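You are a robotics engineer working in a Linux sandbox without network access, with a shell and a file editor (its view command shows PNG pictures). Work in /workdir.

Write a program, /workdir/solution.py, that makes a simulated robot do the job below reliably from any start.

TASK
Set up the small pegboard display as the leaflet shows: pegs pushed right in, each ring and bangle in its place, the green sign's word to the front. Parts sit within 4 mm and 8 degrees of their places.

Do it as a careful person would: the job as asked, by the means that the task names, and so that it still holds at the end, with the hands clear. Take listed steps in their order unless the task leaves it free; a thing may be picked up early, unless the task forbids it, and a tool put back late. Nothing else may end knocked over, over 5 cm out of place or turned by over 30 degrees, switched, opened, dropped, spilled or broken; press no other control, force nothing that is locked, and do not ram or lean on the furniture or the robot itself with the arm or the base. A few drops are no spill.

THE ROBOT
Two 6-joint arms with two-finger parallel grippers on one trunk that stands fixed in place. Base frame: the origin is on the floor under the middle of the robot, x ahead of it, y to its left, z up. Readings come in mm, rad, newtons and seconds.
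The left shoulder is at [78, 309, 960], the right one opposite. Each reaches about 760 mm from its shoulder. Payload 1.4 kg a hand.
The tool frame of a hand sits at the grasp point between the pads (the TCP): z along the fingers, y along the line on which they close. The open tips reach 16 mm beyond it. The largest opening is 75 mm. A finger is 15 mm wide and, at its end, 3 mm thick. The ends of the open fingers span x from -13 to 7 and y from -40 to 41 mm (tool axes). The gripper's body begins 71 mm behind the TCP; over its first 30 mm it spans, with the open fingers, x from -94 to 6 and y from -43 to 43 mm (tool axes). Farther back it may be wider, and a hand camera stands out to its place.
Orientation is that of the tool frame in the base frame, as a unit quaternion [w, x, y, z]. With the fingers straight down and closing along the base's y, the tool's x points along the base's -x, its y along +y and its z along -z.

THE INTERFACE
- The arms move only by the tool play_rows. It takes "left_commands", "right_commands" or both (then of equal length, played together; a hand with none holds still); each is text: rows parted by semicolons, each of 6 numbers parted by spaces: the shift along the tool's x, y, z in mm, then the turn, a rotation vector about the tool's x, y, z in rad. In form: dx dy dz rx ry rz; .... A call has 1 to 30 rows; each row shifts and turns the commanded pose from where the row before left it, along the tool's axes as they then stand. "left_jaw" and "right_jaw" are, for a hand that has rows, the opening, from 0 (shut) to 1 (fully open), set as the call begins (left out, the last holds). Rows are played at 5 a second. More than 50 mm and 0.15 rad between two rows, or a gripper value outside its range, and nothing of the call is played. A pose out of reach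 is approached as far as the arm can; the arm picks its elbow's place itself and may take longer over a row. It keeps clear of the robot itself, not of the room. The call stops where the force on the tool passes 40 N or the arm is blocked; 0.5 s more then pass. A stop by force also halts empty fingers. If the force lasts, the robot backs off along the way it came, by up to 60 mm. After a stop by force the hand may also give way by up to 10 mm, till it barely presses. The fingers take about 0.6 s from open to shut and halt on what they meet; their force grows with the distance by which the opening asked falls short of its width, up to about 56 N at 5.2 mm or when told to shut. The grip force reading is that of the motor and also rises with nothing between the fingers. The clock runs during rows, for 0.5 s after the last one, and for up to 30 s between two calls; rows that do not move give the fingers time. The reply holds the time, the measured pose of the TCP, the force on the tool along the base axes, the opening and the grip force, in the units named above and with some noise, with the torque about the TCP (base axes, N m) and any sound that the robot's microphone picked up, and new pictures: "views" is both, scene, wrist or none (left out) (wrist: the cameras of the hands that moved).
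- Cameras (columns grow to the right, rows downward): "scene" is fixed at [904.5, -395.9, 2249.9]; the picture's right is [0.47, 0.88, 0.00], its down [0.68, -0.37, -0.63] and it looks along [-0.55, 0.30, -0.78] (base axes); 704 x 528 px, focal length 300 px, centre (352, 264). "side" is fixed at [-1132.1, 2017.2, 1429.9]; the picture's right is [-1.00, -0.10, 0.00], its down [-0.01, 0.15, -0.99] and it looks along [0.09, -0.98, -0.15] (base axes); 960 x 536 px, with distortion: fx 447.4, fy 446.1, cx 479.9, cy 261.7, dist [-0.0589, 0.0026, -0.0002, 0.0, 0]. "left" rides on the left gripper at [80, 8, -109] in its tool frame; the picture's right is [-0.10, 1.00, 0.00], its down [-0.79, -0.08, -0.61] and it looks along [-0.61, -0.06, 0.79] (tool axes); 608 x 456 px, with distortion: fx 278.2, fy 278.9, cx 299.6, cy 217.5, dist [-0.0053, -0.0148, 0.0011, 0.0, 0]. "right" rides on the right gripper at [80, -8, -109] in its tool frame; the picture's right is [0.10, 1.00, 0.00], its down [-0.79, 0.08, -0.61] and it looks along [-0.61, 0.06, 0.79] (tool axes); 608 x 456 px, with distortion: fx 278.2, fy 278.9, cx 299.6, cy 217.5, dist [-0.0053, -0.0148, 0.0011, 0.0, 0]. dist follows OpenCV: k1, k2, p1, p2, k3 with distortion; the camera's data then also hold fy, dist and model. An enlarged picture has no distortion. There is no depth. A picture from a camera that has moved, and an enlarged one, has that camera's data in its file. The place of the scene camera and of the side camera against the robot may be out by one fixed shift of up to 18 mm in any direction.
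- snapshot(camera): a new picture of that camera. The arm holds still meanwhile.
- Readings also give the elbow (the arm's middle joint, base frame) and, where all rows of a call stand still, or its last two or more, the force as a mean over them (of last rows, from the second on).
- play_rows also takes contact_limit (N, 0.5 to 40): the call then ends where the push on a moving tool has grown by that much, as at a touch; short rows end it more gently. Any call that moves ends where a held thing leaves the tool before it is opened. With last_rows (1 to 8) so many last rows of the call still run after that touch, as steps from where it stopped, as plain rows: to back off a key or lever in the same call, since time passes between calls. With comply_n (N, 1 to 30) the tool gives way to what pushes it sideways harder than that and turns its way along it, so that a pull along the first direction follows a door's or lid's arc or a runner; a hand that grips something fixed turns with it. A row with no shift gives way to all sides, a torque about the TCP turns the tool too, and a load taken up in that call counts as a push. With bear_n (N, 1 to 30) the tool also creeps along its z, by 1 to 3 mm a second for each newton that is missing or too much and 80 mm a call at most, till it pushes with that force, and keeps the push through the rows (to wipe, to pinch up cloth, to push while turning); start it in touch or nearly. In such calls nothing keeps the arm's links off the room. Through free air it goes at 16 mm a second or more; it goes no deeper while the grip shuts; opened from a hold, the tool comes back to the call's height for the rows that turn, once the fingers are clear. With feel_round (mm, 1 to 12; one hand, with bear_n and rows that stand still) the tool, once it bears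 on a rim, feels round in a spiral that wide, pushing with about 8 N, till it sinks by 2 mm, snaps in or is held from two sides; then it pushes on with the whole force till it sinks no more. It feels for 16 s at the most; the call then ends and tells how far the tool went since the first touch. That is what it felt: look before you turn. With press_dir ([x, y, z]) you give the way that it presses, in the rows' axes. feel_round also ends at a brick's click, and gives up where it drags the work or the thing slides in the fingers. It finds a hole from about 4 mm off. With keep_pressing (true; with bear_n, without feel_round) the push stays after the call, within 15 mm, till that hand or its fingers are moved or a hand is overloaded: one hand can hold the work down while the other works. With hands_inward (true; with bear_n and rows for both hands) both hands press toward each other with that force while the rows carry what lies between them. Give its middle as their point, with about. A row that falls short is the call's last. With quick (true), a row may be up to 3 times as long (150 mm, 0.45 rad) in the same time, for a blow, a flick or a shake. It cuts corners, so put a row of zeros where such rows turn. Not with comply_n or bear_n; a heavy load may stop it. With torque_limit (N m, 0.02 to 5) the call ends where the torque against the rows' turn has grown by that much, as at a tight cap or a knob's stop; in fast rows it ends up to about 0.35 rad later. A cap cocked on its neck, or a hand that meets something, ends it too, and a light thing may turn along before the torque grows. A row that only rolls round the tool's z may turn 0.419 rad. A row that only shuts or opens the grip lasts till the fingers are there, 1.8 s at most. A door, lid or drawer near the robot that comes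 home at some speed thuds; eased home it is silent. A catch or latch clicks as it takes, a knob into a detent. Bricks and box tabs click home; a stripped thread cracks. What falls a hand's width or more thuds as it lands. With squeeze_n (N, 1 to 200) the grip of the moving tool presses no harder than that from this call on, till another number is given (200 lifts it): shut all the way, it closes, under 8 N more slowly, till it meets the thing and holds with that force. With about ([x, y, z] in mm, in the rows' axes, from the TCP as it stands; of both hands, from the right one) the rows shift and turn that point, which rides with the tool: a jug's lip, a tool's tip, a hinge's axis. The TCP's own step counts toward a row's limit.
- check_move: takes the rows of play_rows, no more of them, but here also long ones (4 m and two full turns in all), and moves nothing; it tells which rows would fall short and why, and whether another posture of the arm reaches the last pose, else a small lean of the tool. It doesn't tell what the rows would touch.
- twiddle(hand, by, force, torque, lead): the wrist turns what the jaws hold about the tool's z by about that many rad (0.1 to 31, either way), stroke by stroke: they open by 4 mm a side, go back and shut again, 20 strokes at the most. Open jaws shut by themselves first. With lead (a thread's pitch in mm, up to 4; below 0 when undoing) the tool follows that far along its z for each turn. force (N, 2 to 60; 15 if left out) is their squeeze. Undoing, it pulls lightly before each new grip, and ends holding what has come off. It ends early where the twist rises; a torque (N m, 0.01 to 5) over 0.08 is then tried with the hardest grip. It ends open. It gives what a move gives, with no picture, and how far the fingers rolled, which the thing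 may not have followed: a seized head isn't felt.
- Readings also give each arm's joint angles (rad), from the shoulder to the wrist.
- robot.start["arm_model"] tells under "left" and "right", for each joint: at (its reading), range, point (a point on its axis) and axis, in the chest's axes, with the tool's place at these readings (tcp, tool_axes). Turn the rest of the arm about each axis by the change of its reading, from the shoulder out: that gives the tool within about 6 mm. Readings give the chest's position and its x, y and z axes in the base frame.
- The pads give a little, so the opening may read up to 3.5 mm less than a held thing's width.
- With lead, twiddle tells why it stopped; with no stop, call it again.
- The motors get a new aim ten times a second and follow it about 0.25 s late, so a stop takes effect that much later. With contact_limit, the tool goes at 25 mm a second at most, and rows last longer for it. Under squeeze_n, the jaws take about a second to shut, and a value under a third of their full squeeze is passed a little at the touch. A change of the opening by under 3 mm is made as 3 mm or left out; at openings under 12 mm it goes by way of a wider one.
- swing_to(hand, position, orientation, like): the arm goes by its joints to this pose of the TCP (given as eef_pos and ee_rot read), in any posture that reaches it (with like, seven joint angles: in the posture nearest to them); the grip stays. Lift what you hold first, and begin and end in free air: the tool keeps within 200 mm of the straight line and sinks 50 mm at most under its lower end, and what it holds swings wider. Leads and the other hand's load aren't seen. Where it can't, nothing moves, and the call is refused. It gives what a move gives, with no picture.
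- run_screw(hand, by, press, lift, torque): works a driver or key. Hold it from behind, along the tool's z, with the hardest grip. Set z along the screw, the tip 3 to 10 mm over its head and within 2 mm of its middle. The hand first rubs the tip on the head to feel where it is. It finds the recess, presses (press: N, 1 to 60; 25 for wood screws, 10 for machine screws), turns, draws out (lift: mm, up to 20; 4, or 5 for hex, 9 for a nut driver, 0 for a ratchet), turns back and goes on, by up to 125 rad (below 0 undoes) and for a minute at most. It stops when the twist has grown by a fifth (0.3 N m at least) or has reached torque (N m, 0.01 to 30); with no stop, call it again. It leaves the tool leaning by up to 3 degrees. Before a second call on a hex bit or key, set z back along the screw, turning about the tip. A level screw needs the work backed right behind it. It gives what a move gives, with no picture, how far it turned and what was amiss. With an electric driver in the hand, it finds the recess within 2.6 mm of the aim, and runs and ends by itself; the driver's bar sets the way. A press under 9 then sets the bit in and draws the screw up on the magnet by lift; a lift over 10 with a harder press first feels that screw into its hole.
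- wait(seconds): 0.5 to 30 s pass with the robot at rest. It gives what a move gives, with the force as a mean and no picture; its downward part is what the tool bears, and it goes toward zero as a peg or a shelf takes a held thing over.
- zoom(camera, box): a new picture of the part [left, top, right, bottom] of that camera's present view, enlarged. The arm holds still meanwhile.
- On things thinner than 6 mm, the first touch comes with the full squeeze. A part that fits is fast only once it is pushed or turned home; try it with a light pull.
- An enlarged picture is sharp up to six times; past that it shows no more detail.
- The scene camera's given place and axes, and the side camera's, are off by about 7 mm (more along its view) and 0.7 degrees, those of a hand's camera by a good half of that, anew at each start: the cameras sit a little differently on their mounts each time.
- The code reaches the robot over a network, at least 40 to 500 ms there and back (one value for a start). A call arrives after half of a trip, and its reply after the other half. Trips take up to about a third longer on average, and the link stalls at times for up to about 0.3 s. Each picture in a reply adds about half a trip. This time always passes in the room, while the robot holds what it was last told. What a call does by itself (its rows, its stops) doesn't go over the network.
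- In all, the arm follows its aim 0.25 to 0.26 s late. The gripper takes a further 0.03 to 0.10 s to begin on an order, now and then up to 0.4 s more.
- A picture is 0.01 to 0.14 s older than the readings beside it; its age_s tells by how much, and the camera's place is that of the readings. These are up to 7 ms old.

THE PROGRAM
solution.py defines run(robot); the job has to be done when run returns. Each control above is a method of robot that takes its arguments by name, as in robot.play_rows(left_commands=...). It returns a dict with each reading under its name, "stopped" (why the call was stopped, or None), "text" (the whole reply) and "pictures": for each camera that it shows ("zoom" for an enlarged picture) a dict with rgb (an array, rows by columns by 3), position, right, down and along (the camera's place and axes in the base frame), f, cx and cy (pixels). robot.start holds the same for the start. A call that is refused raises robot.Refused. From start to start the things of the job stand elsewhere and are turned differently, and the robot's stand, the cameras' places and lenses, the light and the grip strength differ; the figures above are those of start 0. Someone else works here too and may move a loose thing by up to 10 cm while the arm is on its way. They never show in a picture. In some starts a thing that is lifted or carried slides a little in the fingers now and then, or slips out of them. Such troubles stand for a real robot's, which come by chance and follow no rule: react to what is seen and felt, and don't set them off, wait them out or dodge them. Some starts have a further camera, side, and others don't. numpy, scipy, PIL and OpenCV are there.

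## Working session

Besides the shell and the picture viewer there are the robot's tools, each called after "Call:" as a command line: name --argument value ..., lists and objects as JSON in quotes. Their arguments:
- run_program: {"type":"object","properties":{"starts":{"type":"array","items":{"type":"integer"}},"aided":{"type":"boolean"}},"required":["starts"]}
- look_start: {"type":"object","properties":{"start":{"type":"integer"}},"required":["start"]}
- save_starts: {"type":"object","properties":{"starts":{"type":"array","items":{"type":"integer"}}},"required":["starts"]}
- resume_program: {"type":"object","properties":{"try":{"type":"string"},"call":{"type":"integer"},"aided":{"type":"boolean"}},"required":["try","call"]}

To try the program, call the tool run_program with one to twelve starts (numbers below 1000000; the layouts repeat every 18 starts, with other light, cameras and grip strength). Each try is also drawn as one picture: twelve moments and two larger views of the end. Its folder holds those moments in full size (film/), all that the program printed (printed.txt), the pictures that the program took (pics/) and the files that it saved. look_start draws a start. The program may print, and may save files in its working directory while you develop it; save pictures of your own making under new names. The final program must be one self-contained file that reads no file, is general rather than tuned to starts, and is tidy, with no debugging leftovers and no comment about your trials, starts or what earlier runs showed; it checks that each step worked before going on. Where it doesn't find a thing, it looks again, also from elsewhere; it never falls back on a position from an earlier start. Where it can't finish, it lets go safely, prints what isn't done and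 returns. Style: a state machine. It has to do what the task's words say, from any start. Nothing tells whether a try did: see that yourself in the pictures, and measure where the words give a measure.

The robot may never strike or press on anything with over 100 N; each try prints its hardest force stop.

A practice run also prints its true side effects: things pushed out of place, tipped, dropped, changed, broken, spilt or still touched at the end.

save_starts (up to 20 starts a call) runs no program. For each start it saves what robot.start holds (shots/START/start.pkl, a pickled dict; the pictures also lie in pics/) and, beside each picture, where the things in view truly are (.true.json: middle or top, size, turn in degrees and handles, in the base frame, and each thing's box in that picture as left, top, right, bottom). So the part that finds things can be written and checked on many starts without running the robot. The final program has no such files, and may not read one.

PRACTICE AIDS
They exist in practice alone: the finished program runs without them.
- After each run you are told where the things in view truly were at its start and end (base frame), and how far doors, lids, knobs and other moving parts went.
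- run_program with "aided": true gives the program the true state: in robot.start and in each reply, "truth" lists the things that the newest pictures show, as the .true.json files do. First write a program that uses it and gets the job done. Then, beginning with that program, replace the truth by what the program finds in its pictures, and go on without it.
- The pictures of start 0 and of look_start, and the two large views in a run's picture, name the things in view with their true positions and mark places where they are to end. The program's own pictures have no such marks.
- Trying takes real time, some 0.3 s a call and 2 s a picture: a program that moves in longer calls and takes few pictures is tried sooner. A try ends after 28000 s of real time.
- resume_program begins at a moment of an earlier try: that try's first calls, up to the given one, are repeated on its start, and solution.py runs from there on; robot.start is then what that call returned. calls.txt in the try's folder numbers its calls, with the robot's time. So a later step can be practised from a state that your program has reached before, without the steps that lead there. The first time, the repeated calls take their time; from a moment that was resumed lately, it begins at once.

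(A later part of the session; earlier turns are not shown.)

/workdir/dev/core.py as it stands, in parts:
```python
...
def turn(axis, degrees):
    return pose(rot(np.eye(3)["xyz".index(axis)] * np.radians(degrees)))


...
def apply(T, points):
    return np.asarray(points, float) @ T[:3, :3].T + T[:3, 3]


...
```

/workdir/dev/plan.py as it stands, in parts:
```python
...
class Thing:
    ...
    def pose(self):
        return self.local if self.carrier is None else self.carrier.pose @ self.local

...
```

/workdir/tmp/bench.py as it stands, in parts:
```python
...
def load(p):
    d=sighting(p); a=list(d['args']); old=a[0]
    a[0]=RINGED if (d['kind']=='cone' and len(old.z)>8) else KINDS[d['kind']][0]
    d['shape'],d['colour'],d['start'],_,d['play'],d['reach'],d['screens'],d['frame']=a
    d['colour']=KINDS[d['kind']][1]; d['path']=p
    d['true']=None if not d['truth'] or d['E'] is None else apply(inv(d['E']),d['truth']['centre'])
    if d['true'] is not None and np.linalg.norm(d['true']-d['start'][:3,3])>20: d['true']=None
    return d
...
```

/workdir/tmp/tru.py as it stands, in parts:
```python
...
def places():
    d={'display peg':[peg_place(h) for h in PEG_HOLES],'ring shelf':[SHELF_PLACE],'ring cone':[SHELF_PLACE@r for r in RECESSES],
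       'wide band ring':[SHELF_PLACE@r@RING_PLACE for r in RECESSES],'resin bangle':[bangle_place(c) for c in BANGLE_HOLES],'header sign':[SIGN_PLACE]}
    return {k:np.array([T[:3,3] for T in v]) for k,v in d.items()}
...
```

Call:
run_program --starts '[121,122,123,124,125,126,127,128]' --aided true

```text
start 121: the program ran to its end; ended at 2358 s after 1488 calls; force stops 0; side effects: none; picture: runs/070_start121/film.png
truly, at the start (base frame, mm): display foot middle [545.0, 76.0, 757.0], turned -91.0 degrees; small pegboard middle [481.0, 362.0, 865.0], turned 0.0 degrees; display peg middle [341.0, 158.0, 759.0], turned -88.0 degrees; display peg middle [342.0, 120.0, 759.0], turned -88.0 degrees; display peg middle [343.0, 84.0, 759.0], turned -88.0 degrees; display peg middle [344.0, 48.0, 759.0], turned -88.0 degrees; display peg middle [345.0, 12.0, 759.0], turned -88.0 degrees; display peg middle [347.0, -24.0, 759.0], turned -88.0 degrees; ring shelf middle [388.0, 247.0, 748.0], turned 15.0 degrees; ring cone middle [648.0, 47.0, 764.0], turned -37.0 degrees; wide band ring middle [639.0, -96.0, 744.0], turned -88.0 degrees; ring cone middle [642.0, -184.0, 764.0], turned -177.0 degrees; wide band ring middle [639.0, -243.0, 744.0], turned -92.0 degrees; resin bangle middle [466.0, -233.0, 748.0], turned -92.0 degrees; resin bangle middle [348.0, -148.0, 748.0], turned -90.0 degrees; resin bangle middle [344.0, -248.0, 748.0], turned -87.0 degrees
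truly, at the end (base frame, mm): display foot middle [555.0, 102.0, 757.0], turned -50.0 degrees; small pegboard middle [560.0, 106.0, 864.0], turned -50.0 degrees; display peg middle [479.0, 155.0, 809.0], turned 130.0 degrees; display peg middle [537.0, 86.0, 809.0], turned -47.0 degrees; display peg middle [593.0, 17.0, 855.0], turned 128.0 degrees; display peg middle [478.0, 154.0, 945.0], turned -49.0 degrees; display peg middle [536.0, 85.0, 945.0], turned 132.0 degrees; display peg middle [592.0, 16.0, 945.0], turned 129.0 degrees; ring shelf middle [505.0, 117.0, 817.0], turned 130.0 degrees; ring cone middle [479.0, 144.0, 846.0], turned -111.0 degrees; ring cone middle [526.0, 89.0, 846.0], turned 46.0 degrees; wide band ring middle [525.0, 89.0, 856.0], turned 107.0 degrees; resin bangle middle [590.0, 13.0, 830.0], turned -49.0 degrees; resin bangle middle [474.0, 153.0, 920.0], turned -53.0 degrees; resin bangle middle [533.0, 80.0, 920.0], turned 147.0 degrees; resin bangle middle [590.0, 13.0, 920.0], turned -50.0 degrees
pick: the shelf is not where it was
pick: the left arm was held up
pick: the left arm was held up

start 122: the program ran to its end; ended at 2362 s after 1504 calls; force stops 0; side effects: none; picture: runs/070_start122/film.png
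truly, at the start (base frame, mm): display foot middle [527.0, 126.0, 757.0], turned -93.0 degrees; small pegboard middle [483.0, 414.0, 865.0], turned -18.0 degrees; display peg middle [345.0, 200.0, 759.0], turned -98.0 degrees; display peg middle [340.0, 162.0, 759.0], turned -98.0 degrees; display peg middle [335.0, 126.0, 759.0], turned -98.0 degrees; display peg middle [329.0, 91.0, 759.0], turned -98.0 degrees; display peg middle [324.0, 55.0, 759.0], turned -98.0 degrees; display peg middle [319.0, 20.0, 759.0], turned -98.0 degrees; ring shelf middle [318.0, 287.0, 748.0], turned 3.0 degrees; ring cone middle [406.0, 16.0, 764.0], turned -32.0 degrees; wide band ring middle [502.0, -98.0, 744.0], turned 166.0 degrees; ring cone middle [661.0, 150.0, 764.0], turned -120.0 degrees; wide band ring middle [595.0, -137.0, 744.0], turned -63.0 degrees; resin bangle middle [415.0, -190.0, 748.0], turned -90.0 degrees; resin bangle middle [312.0, -89.0, 748.0], turned -77.0 degrees; resin bangle middle [295.0, -198.0, 748.0], turned 105.0 degrees
truly, at the end (base frame, mm): display foot middle [557.0, 64.0, 757.0], turned -58.0 degrees; small pegboard middle [563.0, 68.0, 864.0], turned -58.0 degrees; display peg middle [488.0, 128.0, 809.0], turned -65.0 degrees; display peg middle [536.0, 52.0, 809.0], turned -59.0 degrees; display peg middle [583.0, -24.0, 855.0], turned -64.0 degrees; display peg middle [488.0, 127.0, 945.0], turned 121.0 degrees; display peg middle [536.0, 51.0, 945.0], turned -59.0 degrees; display peg middle [583.0, -25.0, 945.0], turned 122.0 degrees; ring shelf middle [507.0, 87.0, 817.0], turned -58.0 degrees; ring cone middle [525.0, 55.0, 846.0], turned 115.0 degrees; ring cone middle [486.0, 118.0, 846.0], turned -58.0 degrees; resin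 bangle middle [580.0, -27.0, 830.0], turned -53.0 degrees; resin bangle middle [484.0, 127.0, 920.0], turned -56.0 degrees; resin bangle middle [533.0, 48.0, 920.0], turned 123.0 degrees; resin bangle middle [581.0, -28.0, 920.0], turned -52.0 degrees; header sign middle [561.0, 68.0, 990.0], turned -58.0 degrees
carry: the peg cannot be set down
carry: the peg cannot be set down
place: a peg does not find its hole
the purple is off by 2.7 mm and 2 degrees

start 123: the program ran to its end; ended at 2164 s after 1355 calls; force stops 0; side effects: none; picture: runs/070_start123/film.png
truly, at the start (base frame, mm): display foot middle [552.0, -13.0, 757.0], turned -86.0 degrees; small pegboard middle [455.0, 302.0, 865.0], turned 7.0 degrees; display peg middle [335.0, 97.0, 759.0], turned -106.0 degrees; display peg middle [325.0, 60.0, 759.0], turned -106.0 degrees; display peg middle [315.0, 25.0, 759.0], turned -106.0 degrees; display peg middle [305.0, -10.0, 759.0], turned -106.0 degrees; display peg middle [296.0, -44.0, 759.0], turned -106.0 degrees; display peg middle [286.0, -79.0, 759.0], turned -106.0 degrees; ring shelf middle [273.0, 216.0, 748.0], turned -5.0 degrees; ring cone middle [514.0, -235.0, 764.0], turned -78.0 degrees; wide band ring middle [456.0, -198.0, 744.0], turned -88.0 degrees; ring cone middle [429.0, 93.0, 764.0], turned -33.0 degrees; wide band ring middle [519.0, -312.0, 744.0], turned -146.0 degrees; resin bangle middle [369.0, -282.0, 748.0], turned -77.0 degrees; resin bangle middle [246.0, -168.0, 748.0], turned -85.0 degrees; resin bangle middle [248.0, -290.0, 748.0], turned -86.0 degrees
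truly, at the end (base frame, mm): display foot middle [542.0, 11.0, 757.0], turned -74.0 degrees; small pegboard middle [549.0, 13.0, 864.0], turned -74.0 degrees; display peg middle [494.0, 91.0, 809.0], turned -80.0 degrees; display peg middle [519.0, 5.0, 809.0], turned 88.0 degrees; display peg middle [544.0, -82.0, 855.0], turned 108.0 degrees; display peg middle [493.0, 91.0, 945.0], turned 105.0 degrees; display peg middle [518.0, 3.0, 945.0], turned 109.0 degrees; display peg middle [543.0, -82.0, 945.0], turned 106.0 degrees; ring shelf middle [501.0, 47.0, 817.0], turned -74.0 degrees; ring cone middle [508.0, 13.0, 846.0], turned 178.0 degrees; wide band ring middle [490.0, 81.0, 856.0], turned 163.0 degrees; ring cone middle [491.0, 82.0, 846.0], turned -122.0 degrees; wide band ring middle [507.0, 13.0, 855.0], turned 101.0 degrees; resin bangle middle [539.0, -81.0, 830.0], turned -74.0 degrees; resin bangle middle [489.0, 89.0, 920.0], turned -83.0 degrees; resin bangle middle [513.0, 1.0, 920.0], turned -78.0 degrees
place: a peg does not find its hole
pick: the cone is not where it was

start 124: the program ran to its end; ended at 2459 s after 1609 calls; force stops 0; side effects: none; picture: runs/070_start124/film.png
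truly, at the start (base frame, mm): display foot middle [652.0, 99.0, 757.0], turned -95.0 degrees; small pegboard middle [476.0, 404.0, 865.0], turned -8.0 degrees; display peg middle [431.0, 205.0, 759.0], turned -116.0 degrees; display peg middle [414.0, 171.0, 759.0], turned -116.0 degrees; display peg middle [398.0, 138.0, 759.0], turned -116.0 degrees; display peg middle [382.0, 106.0, 759.0], turned -116.0 degrees; display peg middle [366.0, 74.0, 759.0], turned -116.0 degrees; display peg middle [350.0, 42.0, 759.0], turned -116.0 degrees; ring shelf middle [455.0, 299.0, 748.0], turned 2.0 degrees; ring cone middle [538.0, 141.0, 764.0], turned 85.0 degrees; wide band ring middle [591.0, -129.0, 744.0], turned -6.0 degrees; ring cone middle [679.0, -101.0, 764.0], turned -72.0 degrees; wide band ring middle [617.0, -209.0, 744.0], turned -73.0 degrees; resin bangle middle [462.0, -171.0, 748.0], turned -90.0 degrees; resin bangle middle [356.0, -77.0, 748.0], turned -70.0 degrees; resin bangle middle [368.0, -195.0, 748.0], turned -97.0 degrees
truly, at the end (base frame, mm): display foot middle [617.0, 144.0, 757.0], turned -61.0 degrees; small pegboard middle [624.0, 146.0, 864.0], turned -61.0 degrees; display peg middle [553.0, 210.0, 809.0], turned 117.0 degrees; display peg middle [597.0, 131.0, 809.0], turned -62.0 degrees; display peg middle [640.0, 53.0, 855.0], turned 117.0 degrees; display peg middle [552.0, 209.0, 944.0], turned -61.0 degrees; display peg middle [596.0, 130.0, 944.0], turned -61.0 degrees; display peg middle [639.0, 52.0, 945.0], turned 119.0 degrees; ring shelf middle [571.0, 169.0, 817.0], turned -61.0 degrees; ring cone middle [551.0, 197.0, 845.0], turned 84.0 degrees; wide band ring middle [549.0, 197.0, 856.0], turned 51.0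 degrees; ring cone middle [585.0, 137.0, 846.0], turned 166.0 degrees; wide band ring middle [585.0, 137.0, 856.0], turned 135.0 degrees; resin bangle middle [635.0, 52.0, 830.0], turned -57.0 degrees; resin bangle middle [548.0, 206.0, 920.0], turned -63.0 degrees; resin bangle middle [592.0, 128.0, 920.0], turned -68.0 degrees
place: a peg does not find its hole
check: no camera gets the view that is needed

start 125: the program ran to its end; ended at 2202 s after 1402 calls; force stops 0; side effects: none; picture: runs/070_start125/film.png
truly, at the start (base frame, mm): display foot middle [674.0, -109.0, 757.0], turned -72.0 degrees; small pegboard middle [643.0, 222.0, 865.0], turned -9.0 degrees; display peg middle [445.0, -5.0, 759.0], turned -105.0 degrees; display peg middle [436.0, -42.0, 759.0], turned -105.0 degrees; display peg middle [427.0, -77.0, 759.0], turned -105.0 degrees; display peg middle [418.0, -112.0, 759.0], turned -105.0 degrees; display peg middle [408.0, -147.0, 759.0], turned -105.0 degrees; display peg middle [399.0, -182.0, 759.0], turned -105.0 degrees; ring shelf middle [424.0, 141.0, 748.0], turned 9.0 degrees; ring cone middle [513.0, -134.0, 764.0], turned -80.0 degrees; wide band ring middle [654.0, -309.0, 744.0], turned -120.0 degrees; ring cone middle [744.0, -327.0, 764.0], turned 175.0 degrees; wide band ring middle [699.0, -384.0, 744.0], turned -150.0 degrees; resin bangle middle [522.0, -394.0, 748.0], turned -97.0 degrees; resin bangle middle [411.0, -272.0, 748.0], turned -71.0 degrees; resin bangle middle [402.0, -394.0, 748.0], turned -87.0 degrees
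truly, at the end (base frame, mm): display foot middle [563.0, 25.0, 757.0], turned -57.0 degrees; small pegboard middle [569.0, 30.0, 864.0], turned -57.0 degrees; display peg middle [493.0, 88.0, 809.0], turned 123.0 degrees; display peg middle [543.0, 13.0, 809.0], turned 120.0 degrees; display peg middle [592.0, -62.0, 855.0], turned -42.0 degrees; display peg middle [492.0, 88.0, 945.0], turned 124.0 degrees; display peg middle [542.0, 12.0, 945.0], turned 124.0 degrees; display peg middle [591.0, -63.0, 945.0], turned -53.0 degrees; ring shelf middle [514.0, 49.0, 817.0], turned 123.0 degrees; ring cone middle [493.0, 78.0, 846.0], turned 77.0 degrees; ring cone middle [533.0, 18.0, 846.0], turned 40.0 degrees; resin bangle middle [587.0, -67.0, 830.0], turned 128.0 degrees; resin bangle middle [488.0, 87.0, 920.0], turned -61.0 degrees; resin bangle middle [538.0, 10.0, 920.0], turned -59.0 degrees; resin bangle middle [587.0, -65.0, 920.0], turned -61.0 degrees; header sign middle [568.0, 29.0, 990.0], turned -57.0 degrees
place: the pink has shifted in the hand
the purple is off by 1.1 mm and 7 degrees
place: the left arm was held up on its way

start 126: the program ran to its end; ended at 2385 s after 1600 calls; force stops 0; side effects: none; picture: runs/070_start126/film.png
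truly, at the start (base frame, mm): display foot middle [670.0, -21.0, 757.0], turned -86.0 degrees; small pegboard middle [653.0, 291.0, 865.0], turned -4.0 degrees; display peg middle [397.0, 30.0, 759.0], turned -82.0 degrees; display peg middle [403.0, -8.0, 759.0], turned -82.0 degrees; display peg middle [408.0, -43.0, 759.0], turned -82.0 degrees; display peg middle [413.0, -79.0, 759.0], turned -82.0 degrees; display peg middle [418.0, -115.0, 759.0], turned -82.0 degrees; display peg middle [423.0, -150.0, 759.0], turned -82.0 degrees; ring shelf middle [494.0, 96.0, 748.0], turned -1.0 degrees; ring cone middle [677.0, -272.0, 764.0], turned 8.0 degrees; wide band ring middle [546.0, -162.0, 744.0], turned -110.0 degrees; ring cone middle [530.0, -71.0, 764.0], turned 106.0 degrees; wide band ring middle [608.0, -240.0, 744.0], turned -110.0 degrees; resin bangle middle [495.0, -332.0, 748.0], turned -93.0 degrees; resin bangle middle [410.0, -230.0, 748.0], turned -90.0 degrees; resin bangle middle [391.0, -342.0, 748.0], turned -113.0 degrees
truly, at the end (base frame, mm): display foot middle [542.0, 90.0, 757.0], turned -52.0 degrees; small pegboard middle [547.0, 95.0, 864.0], turned -52.0 degrees; display peg middle [468.0, 148.0, 809.0], turned 126.0 degrees; display peg middle [522.0, 76.0, 809.0], turned 124.0 degrees; display peg middle [577.0, 5.0, 855.0], turned 125.0 degrees; display peg middle [467.0, 147.0, 945.0], turned -68.0 degrees; display peg middle [522.0, 75.0, 945.0], turned -67.0 degrees; display peg middle [577.0, 4.0, 945.0], turned 123.0 degrees; ring shelf middle [491.0, 108.0, 817.0], turned 127.0 degrees; ring cone middle [511.0, 79.0, 846.0], turned -115.0 degrees; ring cone middle [468.0, 136.0, 846.0], turned -34.0 degrees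; resin bangle middle [574.0, 1.0, 830.0], turned -49.0 degrees; resin bangle middle [463.0, 146.0, 920.0], turned -53.0 degrees; resin bangle middle [517.0, 72.0, 920.0], turned 120.0 degrees; resin bangle middle [572.0, 2.0, 920.0], turned -54.0 degrees; header sign middle [546.0, 95.0, 990.0], turned -52.0 degrees
pick: the shelf is not where it was
the orange is off by 2.5 mm and 7 degrees
the pink is off by 0.6 mm and 8 degrees

start 127: the program ran to its end; ended at 2182 s after 1255 calls; force stops 0; side effects: none; picture: runs/070_start127/film.png
truly, at the start (base frame, mm): display foot middle [466.0, 83.0, 757.0], turned -92.0 degrees; small pegboard middle [473.0, 362.0, 865.0], turned -4.0 degrees; display peg middle [278.0, 168.0, 759.0], turned -79.0 degrees; display peg middle [285.0, 130.0, 759.0], turned -79.0 degrees; display peg middle [292.0, 95.0, 759.0], turned -79.0 degrees; display peg middle [299.0, 60.0, 759.0], turned -79.0 degrees; display peg middle [307.0, 24.0, 759.0], turned -79.0 degrees; display peg middle [314.0, -11.0, 759.0], turned -79.0 degrees; ring shelf middle [289.0, 294.0, 748.0], turned -79.0 degrees; ring cone middle [571.0, -87.0, 764.0], turned -59.0 degrees; wide band ring middle [435.0, -106.0, 744.0], turned -69.0 degrees; ring cone middle [521.0, -165.0, 764.0], turned -49.0 degrees; wide band ring middle [493.0, -259.0, 744.0], turned -86.0 degrees; resin bangle middle [354.0, -230.0, 748.0], turned -84.0 degrees; resin bangle middle [261.0, -125.0, 748.0], turned -88.0 degrees; resin bangle middle [245.0, -248.0, 748.0], turned -88.0 degrees
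truly, at the end (base frame, mm): display foot middle [503.0, 91.0, 757.0], turned -72.0 degrees; small pegboard middle [510.0, 92.0, 864.0], turned -72.0 degrees; display peg middle [453.0, 168.0, 809.0], turned -77.0 degrees; display peg middle [481.0, 82.0, 809.0], turned 103.0 degrees; display peg middle [508.0, -2.0, 855.0], turned 108.0 degrees; display peg middle [452.0, 168.0, 945.0], turned -73.0 degrees; display peg middle [479.0, 83.0, 945.0], turned 111.0 degrees; display peg middle [507.0, -3.0, 945.0], turned 94.0 degrees; ring shelf middle [462.0, 123.0, 817.0], turned 107.0 degrees; ring cone middle [451.0, 156.0, 846.0], turned 58.0 degrees; wide band ring middle [451.0, 156.0, 856.0], turned 162.0 degrees; ring cone middle [471.0, 87.0, 846.0], turned -152.0 degrees; wide band ring middle [471.0, 87.0, 856.0], turned -163.0 degrees; resin bangle middle [504.0, -4.0, 830.0], turned -71.0 degrees; resin bangle middle [449.0, 165.0, 920.0], turned -71.0 degrees; resin bangle middle [477.0, 81.0, 920.0], turned -12.0 degrees
pick: the right arm was held up
place: the cone does not come down to its place
place: the cone does not come down to its place

start 128: the program ran to its end; ended at 2676 s after 1551 calls; force stops 0; side effects: none; picture: runs/070_start128/film.png
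truly, at the start (base frame, mm): display foot middle [519.0, -43.0, 757.0], turned -78.0 degrees; small pegboard middle [476.0, 272.0, 865.0], turned -2.0 degrees; display peg middle [269.0, 58.0, 759.0], turned -101.0 degrees; display peg middle [262.0, 21.0, 759.0], turned -101.0 degrees; display peg middle [255.0, -15.0, 759.0], turned -101.0 degrees; display peg middle [248.0, -50.0, 759.0], turned -101.0 degrees; display peg middle [241.0, -85.0, 759.0], turned -101.0 degrees; display peg middle [234.0, -121.0, 759.0], turned -101.0 degrees; ring shelf middle [277.0, 146.0, 748.0], turned -19.0 degrees; ring cone middle [363.0, -117.0, 764.0], turned -91.0 degrees; wide band ring middle [471.0, -266.0, 744.0], turned -105.0 degrees; ring cone middle [576.0, -241.0, 764.0], turned -102.0 degrees; wide band ring middle [458.0, -340.0, 744.0], turned -72.0 degrees; resin bangle middle [379.0, -351.0, 748.0], turned -90.0 degrees; resin bangle middle [254.0, -224.0, 748.0], turned 81.0 degrees; resin bangle middle [241.0, -340.0, 748.0], turned -100.0 degrees
truly, at the end (base frame, mm): display foot middle [506.0, -21.0, 757.0], turned -66.0 degrees; small pegboard middle [512.0, -17.0, 864.0], turned -66.0 degrees; display peg middle [446.0, 52.0, 809.0], turned 112.0 degrees; display peg middle [483.0, -30.0, 809.0], turned 109.0 degrees; display peg middle [520.0, -111.0, 855.0], turned -63.0 degrees; display peg middle [445.0, 51.0, 945.0], turned -78.0 degrees; display peg middle [482.0, -31.0, 944.0], turned -82.0 degrees; display peg middle [519.0, -113.0, 945.0], turned 115.0 degrees; ring shelf middle [460.0, 8.0, 817.0], turned 114.0 degrees; ring cone middle [444.0, 40.0, 846.0], turned -55.0 degrees; wide band ring middle [444.0, 40.0, 856.0], turned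 -41.0 degrees; ring cone middle [474.0, -24.0, 846.0], turned 102.0 degrees; wide band ring middle [473.0, -24.0, 856.0], turned 132.0 degrees; resin bangle middle [516.0, -112.0, 830.0], turned -66.0 degrees; resin bangle middle [443.0, 48.0, 920.0], turned 115.0 degrees; resin bangle middle [478.0, -31.0, 920.0], turned -73.0 degrees
slide: the foot is not where it was
place: a peg does not find its hole
the pink is off by 0.8 mm and 7 degrees
the purple is off by 3.0 mm and 4 degrees
the purple is off by 3.2 mm and 2 degrees
place: the sign does not straddle the board
```

```bash
cd /workdir/tmp; cat > fin.py <<'EOT'
"last true offsets of all mounted things in the board's frame"
from tru import *
import glob
for f in sorted(glob.glob('/workdir/runs/%s*'%sys.argv[1])):
    last={}
    for e in pickle.load(open(f+'/log.pkl','rb')):
        truth=e['r'].get('truth')
        if not truth: continue
        ft=[t for t in truth if t['name']=='display foot']; b=[t for t in truth if t['name']=='small pegboard']
        if ft and b: yaw=ft[0]['yaw']; B=pose(p=b[0]['centre'])@turn('z',(yaw+180)%180-90)
        elif not last: continue
        for t in truth:
            if t['name'] in places() and 'centre' in t:
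                p=apply(inv(B),t['centre']); d=p-places()[t['name']]; k=np.linalg.norm(d,axis=1).argmin()
                if np.linalg.norm(d[k])<15: last[t['name'],k]=(d[k],t.get('tilt'),(t['yaw']-yaw+90)%180-90,e['n'])
    print(f.split('/')[-1],len(last),' '.join('%s%d:%.1f/%s'%(n.split()[-1][:3],k,np.linalg.norm(d),('%d'%y if n.split()[-1] in('bangle','sign') else '')+('t%s'%t if 'peg' not in n and 'bang' not in n else '')) for (n,k),(d,t,y,c) in sorted(last.items())))
EOT
python fin.py 070; cd ..; ls runs/070_start121/film | tail -4; grep -h "inspect" runs/070_start*/log.txt | cut -c1-260
```

```text
070_start121 14 peg0:2.5/ peg1:2.6/ peg2:2.2/ peg3:2.2/ peg4:2.1/ peg5:3.2/ ban0:2.0/-3 ban1:3.5/17 ban3:2.1/1 con0:3.3/t4 con1:2.9/t4 she0:3.3/t4 rin0:4.3/t4 rin1:3.4/t5
070_start122 14 peg0:2.9/ peg1:2.8/ peg2:2.4/ peg3:2.4/ peg4:2.1/ peg5:2.4/ ban0:2.4/2 ban1:1.9/1 ban3:1.6/5 con0:4.7/t4 con1:4.4/t4 she0:3.6/t4 rin0:5.6/t10 rin1:5.7/t4
070_start123 14 peg0:2.7/ peg1:2.6/ peg2:1.6/ peg3:2.4/ peg4:2.8/ peg5:2.1/ ban0:2.0/-9 ban1:3.3/-4 ban3:2.8/0 con0:3.1/t4 con1:5.2/t4 she0:3.4/t4 rin0:3.6/t7 rin1:6.5/t5
070_start124 14 peg0:2.6/ peg1:2.5/ peg2:1.8/ peg3:3.2/ peg4:3.1/ peg5:2.5/ ban0:2.5/-2 ban1:1.9/-7 ban3:2.9/4 con0:5.1/t4 con1:4.4/t4 she0:3.1/t4 rin0:5.9/t12 rin1:4.4/t4
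070_start125 14 peg0:3.0/ peg1:2.6/ peg2:1.6/ peg3:3.0/ peg4:2.5/ peg5:2.3/ ban0:2.8/-4 ban1:2.0/-2 ban3:2.9/5 con0:3.3/t4 con1:2.8/t4 she0:3.1/t4 rin0:4.0/t5 rin1:3.4/t7
070_start126 16 peg0:2.7/ peg1:2.7/ peg2:2.1/ peg3:1.6/ peg4:2.2/ peg5:2.4/ sig0:1.0/0t1 ban0:2.5/-1 ban1:2.8/-8 ban2:2.9/-2 ban3:2.0/3 con0:2.9/t4 con1:3.7/t4 she0:3.1/t4 rin0:2.9/t3 rin1:4.5/t5
070_start127 14 peg0:2.5/ peg1:2.6/ peg2:2.0/ peg3:1.9/ peg4:2.5/ peg5:2.3/ ban0:2.3/1 ban1:1.7/60 ban3:1.6/1 con0:3.2/t4 con1:4.4/t4 she0:3.1/t4 rin0:3.2/t5 rin1:4.4/t5
070_start128 14 peg0:3.0/ peg1:2.8/ peg2:1.8/ peg3:3.5/ peg4:3.7/ peg5:2.7/ ban0:3.2/1 ban1:2.2/-7 ban3:2.2/0 con0:4.4/t4 con1:3.2/t4 she0:3.7/t4 rin0:4.4/t4 rin1:3.9/t8
08_1180s.png
09_1621s.png
10_1996s.png
11_2358s.png
[1148]   inspect board 2.1/1 peg 1.8/3 peg 1.7/3 peg 1.9/3 peg 0.9/2 peg 0.7/2 peg 2.9/2 shelf 2.8/3 ring 0.2/1 cone 2.5/0 ring 0.5/3 cone 1.3/1
[1482]   inspect board 1.9/1 peg 2.3/4 peg 2.0/3 peg 0.9/2 peg 1.1/3 peg 1.5/4 peg 9.6/2 shelf 2.3/3 ring 0.3/0 cone 2.4/0 ring 0.8/3 cone 1.2/2 orange 1.1/2 teal 2.6/2 pink 0.9/2 purple 2.2/3 sign 0.8/1
[1163]   inspect board 1.5/1 peg 1.2/2 peg 1.7/3 peg 1.5/2 peg 0.9/2 peg 1.4/2 peg 1.8/2 shelf 3.5/2 ring 0.6/5 cone 1.3/3 ring 0.2/1 cone 0.9/0
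[1502]   inspect board 1.4/1 peg 2.3/2 peg 1.8/3 peg 1.6/2 peg 0.9/3 peg 1.2/2 peg 1.3/2 shelf 2.4/3 ring 0.5/4 cone 0.9/3 ring 0.7/3 cone 1.6/1 orange 2.2/2 teal 1.5/2 pink 1.6/2 purple 0.5/2 sign 1.4/1
[1051]   inspect board 1.4/1 peg 1.7/3 peg 1.5/3 peg 1.1/3 peg 0.9/1 peg 1.0/2 peg 1.1/2 shelf 2.7/3 ring 0.4/3 cone 0.7/1 ring 0.2/1 cone 1.8/0
[1353]   inspect board 1.2/1 peg 1.9/4 peg 1.8/3 peg 1.1/3 peg 1.4/3 peg 1.3/2 peg 1.4/3 shelf 2.7/3 ring 0.2/2 cone 0.8/2 ring 0.2/1 cone 1.8/1 orange 1.4/2 teal 2.0/2 pink 1.7/2 purple 2.7/2 sign 1.0/1
[1275]   inspect board 1.8/0 peg 1.7/3 peg 1.6/3 peg 1.6/3 peg 0.9/2 peg 1.2/2 peg 1.9/2 shelf 2.6/2 ring 0.4/6 cone 2.6/4 ring 0.2/1 cone 1.7/1
[1604]   inspect board 1.8/1 peg 1.8/3 peg 1.7/3 peg 1.6/3 peg 1.0/2 peg 0.9/2 peg 1.0/2 shelf 2.4/2 ring 0.4/6 cone 2.0/4 ring 0.4/2 cone 1.7/1 orange 1.5/3 teal 2.3/2 pink 2.3/2 purple 3.4/1 sign 1.8/1
[1051]   inspect board 2.1/1 peg 1.8/3 peg 1.6/3 peg 1.6/2 peg 0.8/2 peg 1.0/2 peg 0.9/2 shelf 2.7/3 ring 0.3/2 cone 0.7/1 ring 0.2/5 cone 1.0/1
[1400]   inspect board 2.1/1 peg 1.8/3 peg 1.8/3 peg 1.4/2 peg 1.2/3 peg 1.1/3 peg 1.2/2 shelf 2.6/3 ring 0.1/1 cone 0.6/0 ring 0.3/5 cone 0.7/1 orange 2.6/4 teal 1.0/1 pink 0.7/3 purple 2.0/2 sign 0.9/1
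[1158]   inspect board 1.8/1 peg 2.3/2 peg 1.6/3 peg 1.2/2 peg 1.0/2 peg 1.0/2 peg 1.0/2 shelf 2.1/3 ring 0.4/2 cone 0.4/1 ring 0.3/3 cone 1.0/1
[1248]   inspect board 1.7/1 peg 2.1/2 peg 1.6/3 peg 1.2/2 peg 1.3/3 peg 1.1/2 peg 0.7/2 shelf 2.3/3 ring 0.3/1 cone 0.6/1 ring 0.3/1 cone 0.9/1
[1598]   inspect board 1.6/1 peg 2.1/2 peg 1.7/3 peg 1.6/2 peg 1.0/2 peg 1.0/2 peg 1.2/3 shelf 2.3/3 ring 0.1/0 cone 0.4/1 ring 0.3/4 cone 0.8/1 orange 1.7/2 teal 0.9/3 pink 1.3/3 purple 1.7/2 sign 1.7/1
[978]   inspect board 1.3/1 peg 1.7/3 peg 1.5/3 peg 1.3/3 peg 1.1/2 peg 1.3/3 peg 1.2/3 shelf 2.6/3 ring 0.5/1 cone 1.5/0 ring 0.2/1 cone 1.6/1
[1253]   inspect board 1.4/1 peg 1.8/3 peg 1.5/4 peg 1.3/3 peg 1.6/2 peg 1.3/3 peg 1.3/3 shelf 2.6/3 ring 0.4/1 cone 2.2/0 ring 0.3/2 cone 1.7/1 orange 2.8/2 teal 2.4/2 pink 1.6/3 purple 0.9/2 sign 0.6/0
[1065]   inspect board 0.9/1 peg 1.3/3 peg 1.5/3 peg 1.3/2 peg 1.1/2 peg 1.4/2 peg 2.1/2 shelf 1.8/3 ring 0.3/0 cone 1.1/0 ring 0.3/4 cone 1.2/1
[1549]   inspect board 1.1/1 peg 2.2/3 peg 2.1/4 peg 2.2/3 peg 1.8/3 peg 2.2/3 peg 1.9/3 shelf 2.6/3 ring 0.2/1 cone 1.1/1 ring 0.5/4 cone 1.1/1 orange 2.6/2 teal 1.8/5 pink 2.0/2 purple 2.5/2 sign 1.6/0
```

View /workdir/runs/070_start128/film.png

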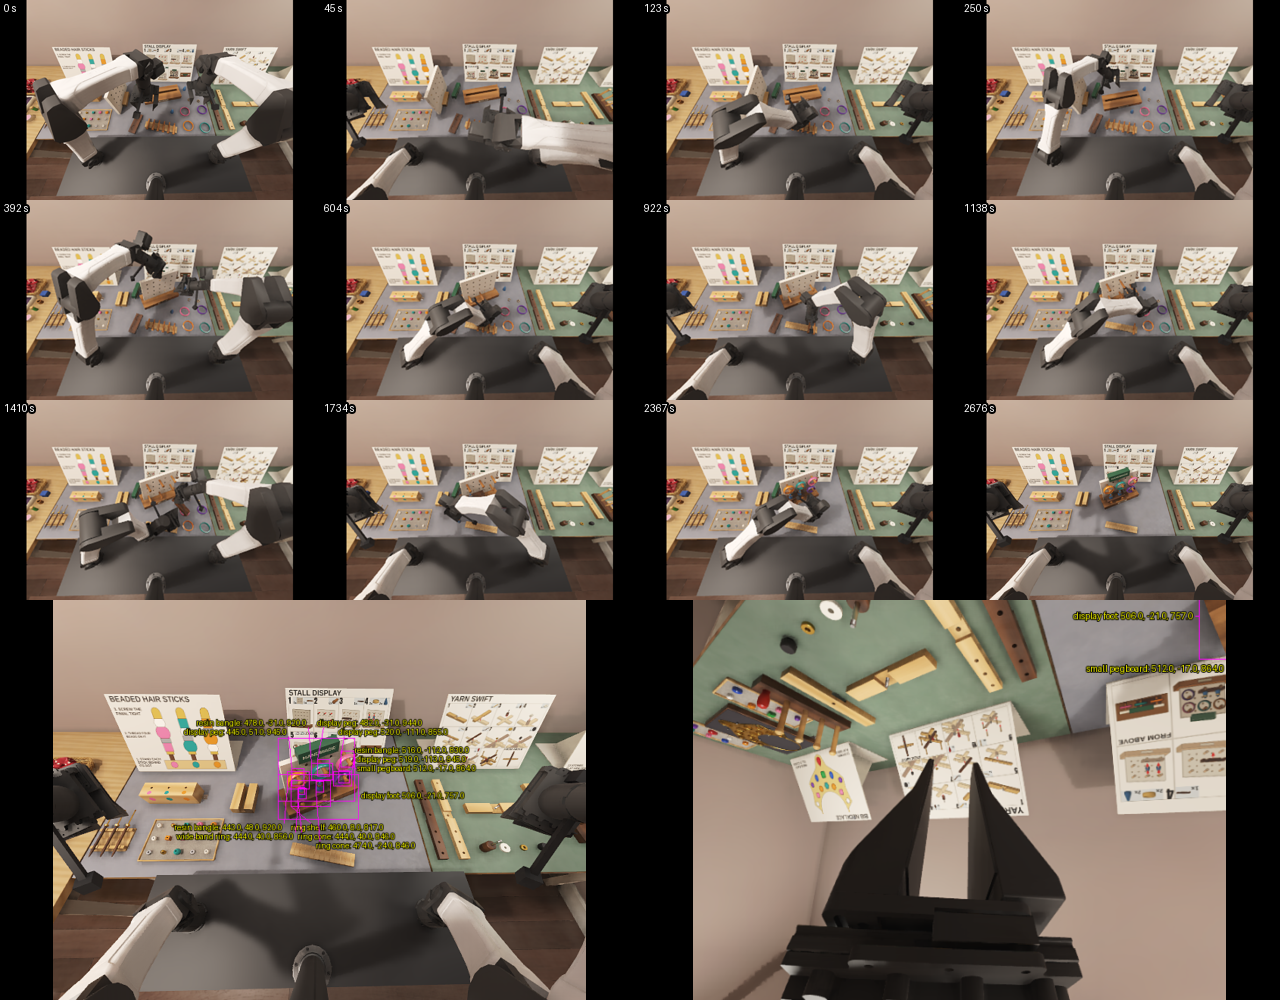

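```bash
cd /workdir/tmp; cat > fin2.py <<'EOT'
"last true offsets (vectors) in the board's frame; statistics"
from tru import *
import glob,collections
S=collections.defaultdict(list)
for pat in sys.argv[1:]:
  for f in sorted(glob.glob('/workdir/runs/%s*'%pat)):
    last={}; bt=None
    if not glob.glob(f+'/log.pkl'): continue
    for e in pickle.load(open(f+'/log.pkl','rb')):
        truth=e['r'].get('truth')
        if not truth: continue
        ft=[t for t in truth if t['name']=='display foot']; b=[t for t in truth if t['name']=='small pegboard']
        if ft and b:
            yaw=ft[0]['yaw']; B=pose(p=b[0]['centre'])@turn('z',(yaw+180)%180-90); bt=b[0].get('tilt'); rel=apply(inv(B),ft[0]['centre'])
        elif not last: continue
        for t in truth:
            if t['name'] in places() and 'centre' in t:
                p=apply(inv(B),t['centre']); d=p-places()[t['name']]; k=np.linalg.norm(d,axis=1).argmin()
                if np.linalg.norm(d[k])<9: last[t['name'],k]=d[k]
    if ('wide band ring',1) not in last or ('wide band ring',0) not in last: continue
    for k,d in last.items(): S[k].append(d)
    S['foot',0].append(rel)
    print(f[-12:],bt,*[last[k] for k in (('ring shelf',0),('ring cone',0),('ring cone',1),('wide band ring',0),('wide band ring',1))])
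for k in sorted(S): print(k,len(S[k]),np.mean(S[k],0),np.std(S[k],0))
print(places())
EOT
python fin2.py 064 068 070; grep -n "SHELF_PLACE\|RECESSES\|RING_PLACE\|^SEAT\|SIGN_PLACE\|def peg_place\|def bangle_place" -A1 ../dev/plan.py | head -30
```

```text
/064_start64 0 [ 1.2  0.6 -4. ] [-0.2 -2.6 -0.5] [4.6 2.9 0.5] [-0.2 -2.6 -1.5] [ 5.4  3.6 -0.5]
/064_start65 1 [-1.2 -1.9 -3. ] [-2.9 -3.4 -2.5] [-2.3 -3.7 -2.5] [-3.8 -3.2 -2.5] [-2.3 -3.7 -2.5]
/064_start66 1 [-0.2 -0.5 -3. ] [-1.5 -1.  -2.5] [-2.1  2.2 -2.5] [-1.5 -1.  -2.5] [-2.1  2.2 -2.5]
/064_start70 1 [-0.1 -1.4 -3. ] [-0.5 -1.1 -2.5] [-2.1 -1.6 -2.5] [-1.3 -0.5 -2.5] [-2.1 -1.6 -2.5]
/064_start71 1 [-0.   0.7 -3. ] [-1.2  0.5 -2.5] [-1.6  0.4 -2.5] [-1.2  0.5 -2.5] [-3.   0.1 -2.5]
/064_start78 1 [-0.1 -0.7 -3. ] [-1.3  0.3 -2.5] [-1.4  0.2 -2.5] [-1.6 -0.6 -2.5] [-1.4  0.2 -2.5]
068_start113 1 [-4.1  1.5 -3. ] [-5.6 -0.4 -2.5] [-7.9 -0.2 -3.5] [-6.5 -0.  -2.5] [-1.3 -3.   5.5]
068_start114 1 [-1.  -0.4 -3. ] [-1.6 -0.6 -2.5] [-1.4  0.2 -2.5] [-2.6 -0.3 -2.5] [-1.4  0.2 -2.5]
068_start115 1 [-0.9  1.  -3. ] [-1.2  1.8 -2.5] [-3.1  2.3 -2.5] [-2.1  2.1 -2.5] [-3.1  2.3 -2.5]
068_start116 1 [ 1.1 -1.3 -3. ] [-0.4 -0.1 -2.5] [ 0.3 -2.2 -2.5] [-0.1 -1.5 -2.5] [ 0.3 -2.2 -2.5]
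068_start117 1 [-0.2 -2.1 -3. ] [-2.9 -3.4 -2.5] [-2.8 -1.5 -2.5] [-3.8 -3.2 -3.5] [-4.  -2.2 -3.5]
068_start119 1 [-0.8  1.  -3. ] [-2.4  1.6 -2.5] [-3.4  0.4 -2.5] [-2.7  0.7 -2.5] [-3.4  0.4 -2.5]
068_start120 1 [-0.6  1.  -3. ] [-2.3  1.1 -2.5] [-1.8  0.6 -2.5] [-2.3  1.1 -3.5] [-2.5  1.2 -2.5]
070_start121 1 [ 0.4 -1.2 -3. ] [-2.1  0.2 -2.5] [-1.5 -0.2 -2.5] [-3.5  0.1 -2.5] [-2.2  0.5 -2.5]
070_start122 1 [-1.9  0.8 -3. ] [-3.3  2.2 -2.5] [-3.6  0.1 -2.5] [-4.2  2.7 -2.5] [-4.5  0.6 -3.5]
070_start123 1 [-1.3  0.9 -3. ] [-1.2  1.3 -2.5] [-3.9  2.3 -2.5] [-2.5  0.6 -2.5] [-4.9  2.6 -3.5]
070_start124 1 [ 0.3  0.8 -3. ] [-3.6 -1.  -3.5] [-3.   2.  -2.5] [-5.4 -0.  -2.5] [-3.   2.  -2.5]
070_start125 1 [-0.3  0.9 -3. ] [-2.1  0.6 -2.5] [-1.2  0.5 -2.5] [-2.9  1.2 -2.5] [-2.1  1.1 -2.5]
070_start126 1 [-0.6 -0.3 -3. ] [-1.5 -0.1 -2.5] [-2.7  0.6 -2.5] [-1.5 -0.1 -2.5] [-3.5  1.2 -2.5]
070_start127 1 [-0.6 -0.7 -3. ] [-0.8 -1.9 -2.5] [-3.1 -1.7 -2.5] [-0.8 -1.9 -2.5] [-3.1 -1.7 -2.5]
070_start128 1 [-1.8 -1.  -3. ] [-3.4 -1.3 -2.5] [-2.1  0.1 -2.5] [-3.4 -1.3 -2.5] [-3.   0.5 -2.5]
('display peg', np.int64(0)) 21 [-0.5 -0.1 -2.4] [0.7 0.7 0.4]
('display peg', np.int64(1)) 21 [-0.9 -0.1 -2.5] [1.6 0.8 0.3]
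('display peg', np.int64(2)) 21 [-0.7  0.2 -1.5] [0.5 0.7 0.2]
('display peg', np.int64(3)) 21 [-1.7 -0.  -1.7] [0.7 0.5 0.5]
('display peg', np.int64(4)) 21 [-1.6 -0.2 -1.7] [0.5 0.5 0.5]
('display peg', np.int64(5)) 21 [-1.7  0.1 -1.6] [0.6 0.6 0.4]
('foot', 0) 21 [  -7.    0. -107.] [0.4 0.9 0.2]
('header sign', np.int64(0)) 3 [-1.  -0.2  0.2] [0.2 0.9 0. ]
('resin bangle', np.int64(0)) 19 [-0.5  0.7 -1.5] [0.9 1.6 0. ]
('resin bangle', np.int64(1)) 19 [-0.9 -0.5 -1.5] [0.9 1.3 0. ]
('resin bangle', np.int64(2)) 5 [-1.1 -1.4 -1.5] [0.6 1.5 0. ]
('resin bangle', np.int64(3)) 19 [-0.2  0.1 -1.5] [0.9 1.5 0. ]
('ring cone', np.int64(0)) 21 [-2.  -0.3 -2.5] [1.3 1.6 0.5]
('ring cone', np.int64(1)) 21 [-2.2  0.2 -2.4] [2.2 1.6 0.7]
('ring shelf', np.int64(0)) 21 [-0.6 -0.1 -3. ] [1.1 1.1 0.2]
('wide band ring', np.int64(0)) 21 [-2.6 -0.3 -2.5] [1.6 1.5 0.4]
('wide band ring', np.int64(1)) 21 [-2.3  0.2 -2.2] [2.  1.9 1.8]
{'display peg': array([[-30.5,  90. , -52.5],
       [-30.5,   0. , -52.5],
       [-30.5, -90. ,  -7.5],
       [-30.5,  90. ,  82.5],
       [-30.5,   0. ,  82.5],
       [-30.5, -90. ,  82.5]]), 'ring shelf': array([[-35.5,  45. , -44. ]]), 'ring cone': array([[-35.5,  81. , -15.5],
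       [-35.5,   9. , -15.5]]), 'wide band ring': array([[-35.5,  81. ,  -5.5],
       [-35.5,   9. ,  -5.5]]), 'resin bangle': array([[-35.5,  90. ,  57.5],
       [-35.5,   0. ,  57.5],
       [-35.5, -90. ,  57.5],
       [-35.5, -90. , -32.5]]), 'header sign': array([[  0. ,   0. , 125.8]])}
8:SEAT = shift(8.25, 0, 106.5)
9-PEG_HOLES = [(3, 0), (3, 2), (2, 4), (0, 0), (0, 2), (0, 4)]
--
12:SHELF_PLACE = shift(-35.5, 45, -44)
13:RECESSES = [shift(0, y, 28.5) for y in (36, -36)]
14:RING_PLACE = shift(z=10.0)
15:SIGN_PLACE = shift(z=125.8)
16-
--
18:def peg_place(hole):
19-    return pose(p=HOLES[hole]) @ shift(x=-30.5) @ LYING
--
22:def bangle_place(colour):
23-    return pose(p=HOLES[BANGLE_HOLES[colour]]) @ shift(-35.5, 0, -25) @ LYING
--
412:    station = Station([T @ RING_PLACE @ ring.likes(30) for T in poses], [45 * UP])
413-    for arm in arms:
--
564:            + [(bench.shelf, B @ SHELF_PLACE)]
565:            + [(cone, B @ SHELF_PLACE @ T) for cone, T in zip(bench.all("cone"), RECESSES)]
566:            + [(t, B @ bangle_place(t.kind)) for t in bench.all("bangle")] + [(bench.sign, B @ SIGN_PLACE)])
567-
--
617:            (bench.sign, SIGN_PLACE, GRIPS["sign"], [lead]), (bench.board, FLAT, board_grips(bench, lead), [lead]),
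618:            (bench.all("cone")[0], SHELF_PLACE @ RECESSES[lead.sign > 0], GRIPS["cone"][:2], [lead]),
619:            (bench.shelf, SHELF_PLACE, GRIPS["shelf"], [lead, lead.other])):
620-        station, left = destination(thing, F @ SEAT @ T, F @ SEAT), np.isfinite(total)
```

```bash
cd /workdir; ls start0/pics; python - <<'EOT'
import cv2,json
im=cv2.imread('start0/pics/000_scene.png'); print(im.shape)
print(json.load(open('start0/pics/000_right.json')))
im=cv2.imread('runs/070_start128/film.png'); c=im[720:880,240:420]
cv2.imwrite('tmp/m.png',cv2.resize(c,None,fx=5,fy=5,interpolation=cv2.INTER_CUBIC))
EOT
ls shots | head -3; ls shots/$(ls shots | head -1)/pics
```

```text
000_left.json
000_left.png
000_right.json
000_right.png
000_scene.json
000_scene.png
000_side.json
000_side.png
(528, 704, 3)
{'position': [159.5, -495.6, 1076.9], 'right': [-0.0989, 0.9951, -0.0074], 'down': [0.7878, 0.0828, 0.6103], 'along': [0.6079, 0.0545, -0.7921], 'f': 278.2, 'cx': 299.6, 'cy': 217.5, 'fy': 278.9, 'dist': [-0.0053, -0.0148, 0.0011, 0.0, 0], 'model': 'radial', 'age_s': 0.077}
0
1
10
000_left.json
000_left.png
000_left.true.json
000_right.json
000_right.png
000_right.true.json
000_scene.json
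000_scene.png
000_scene.true.json
000_side.json
000_side.png
000_side.true.json
```

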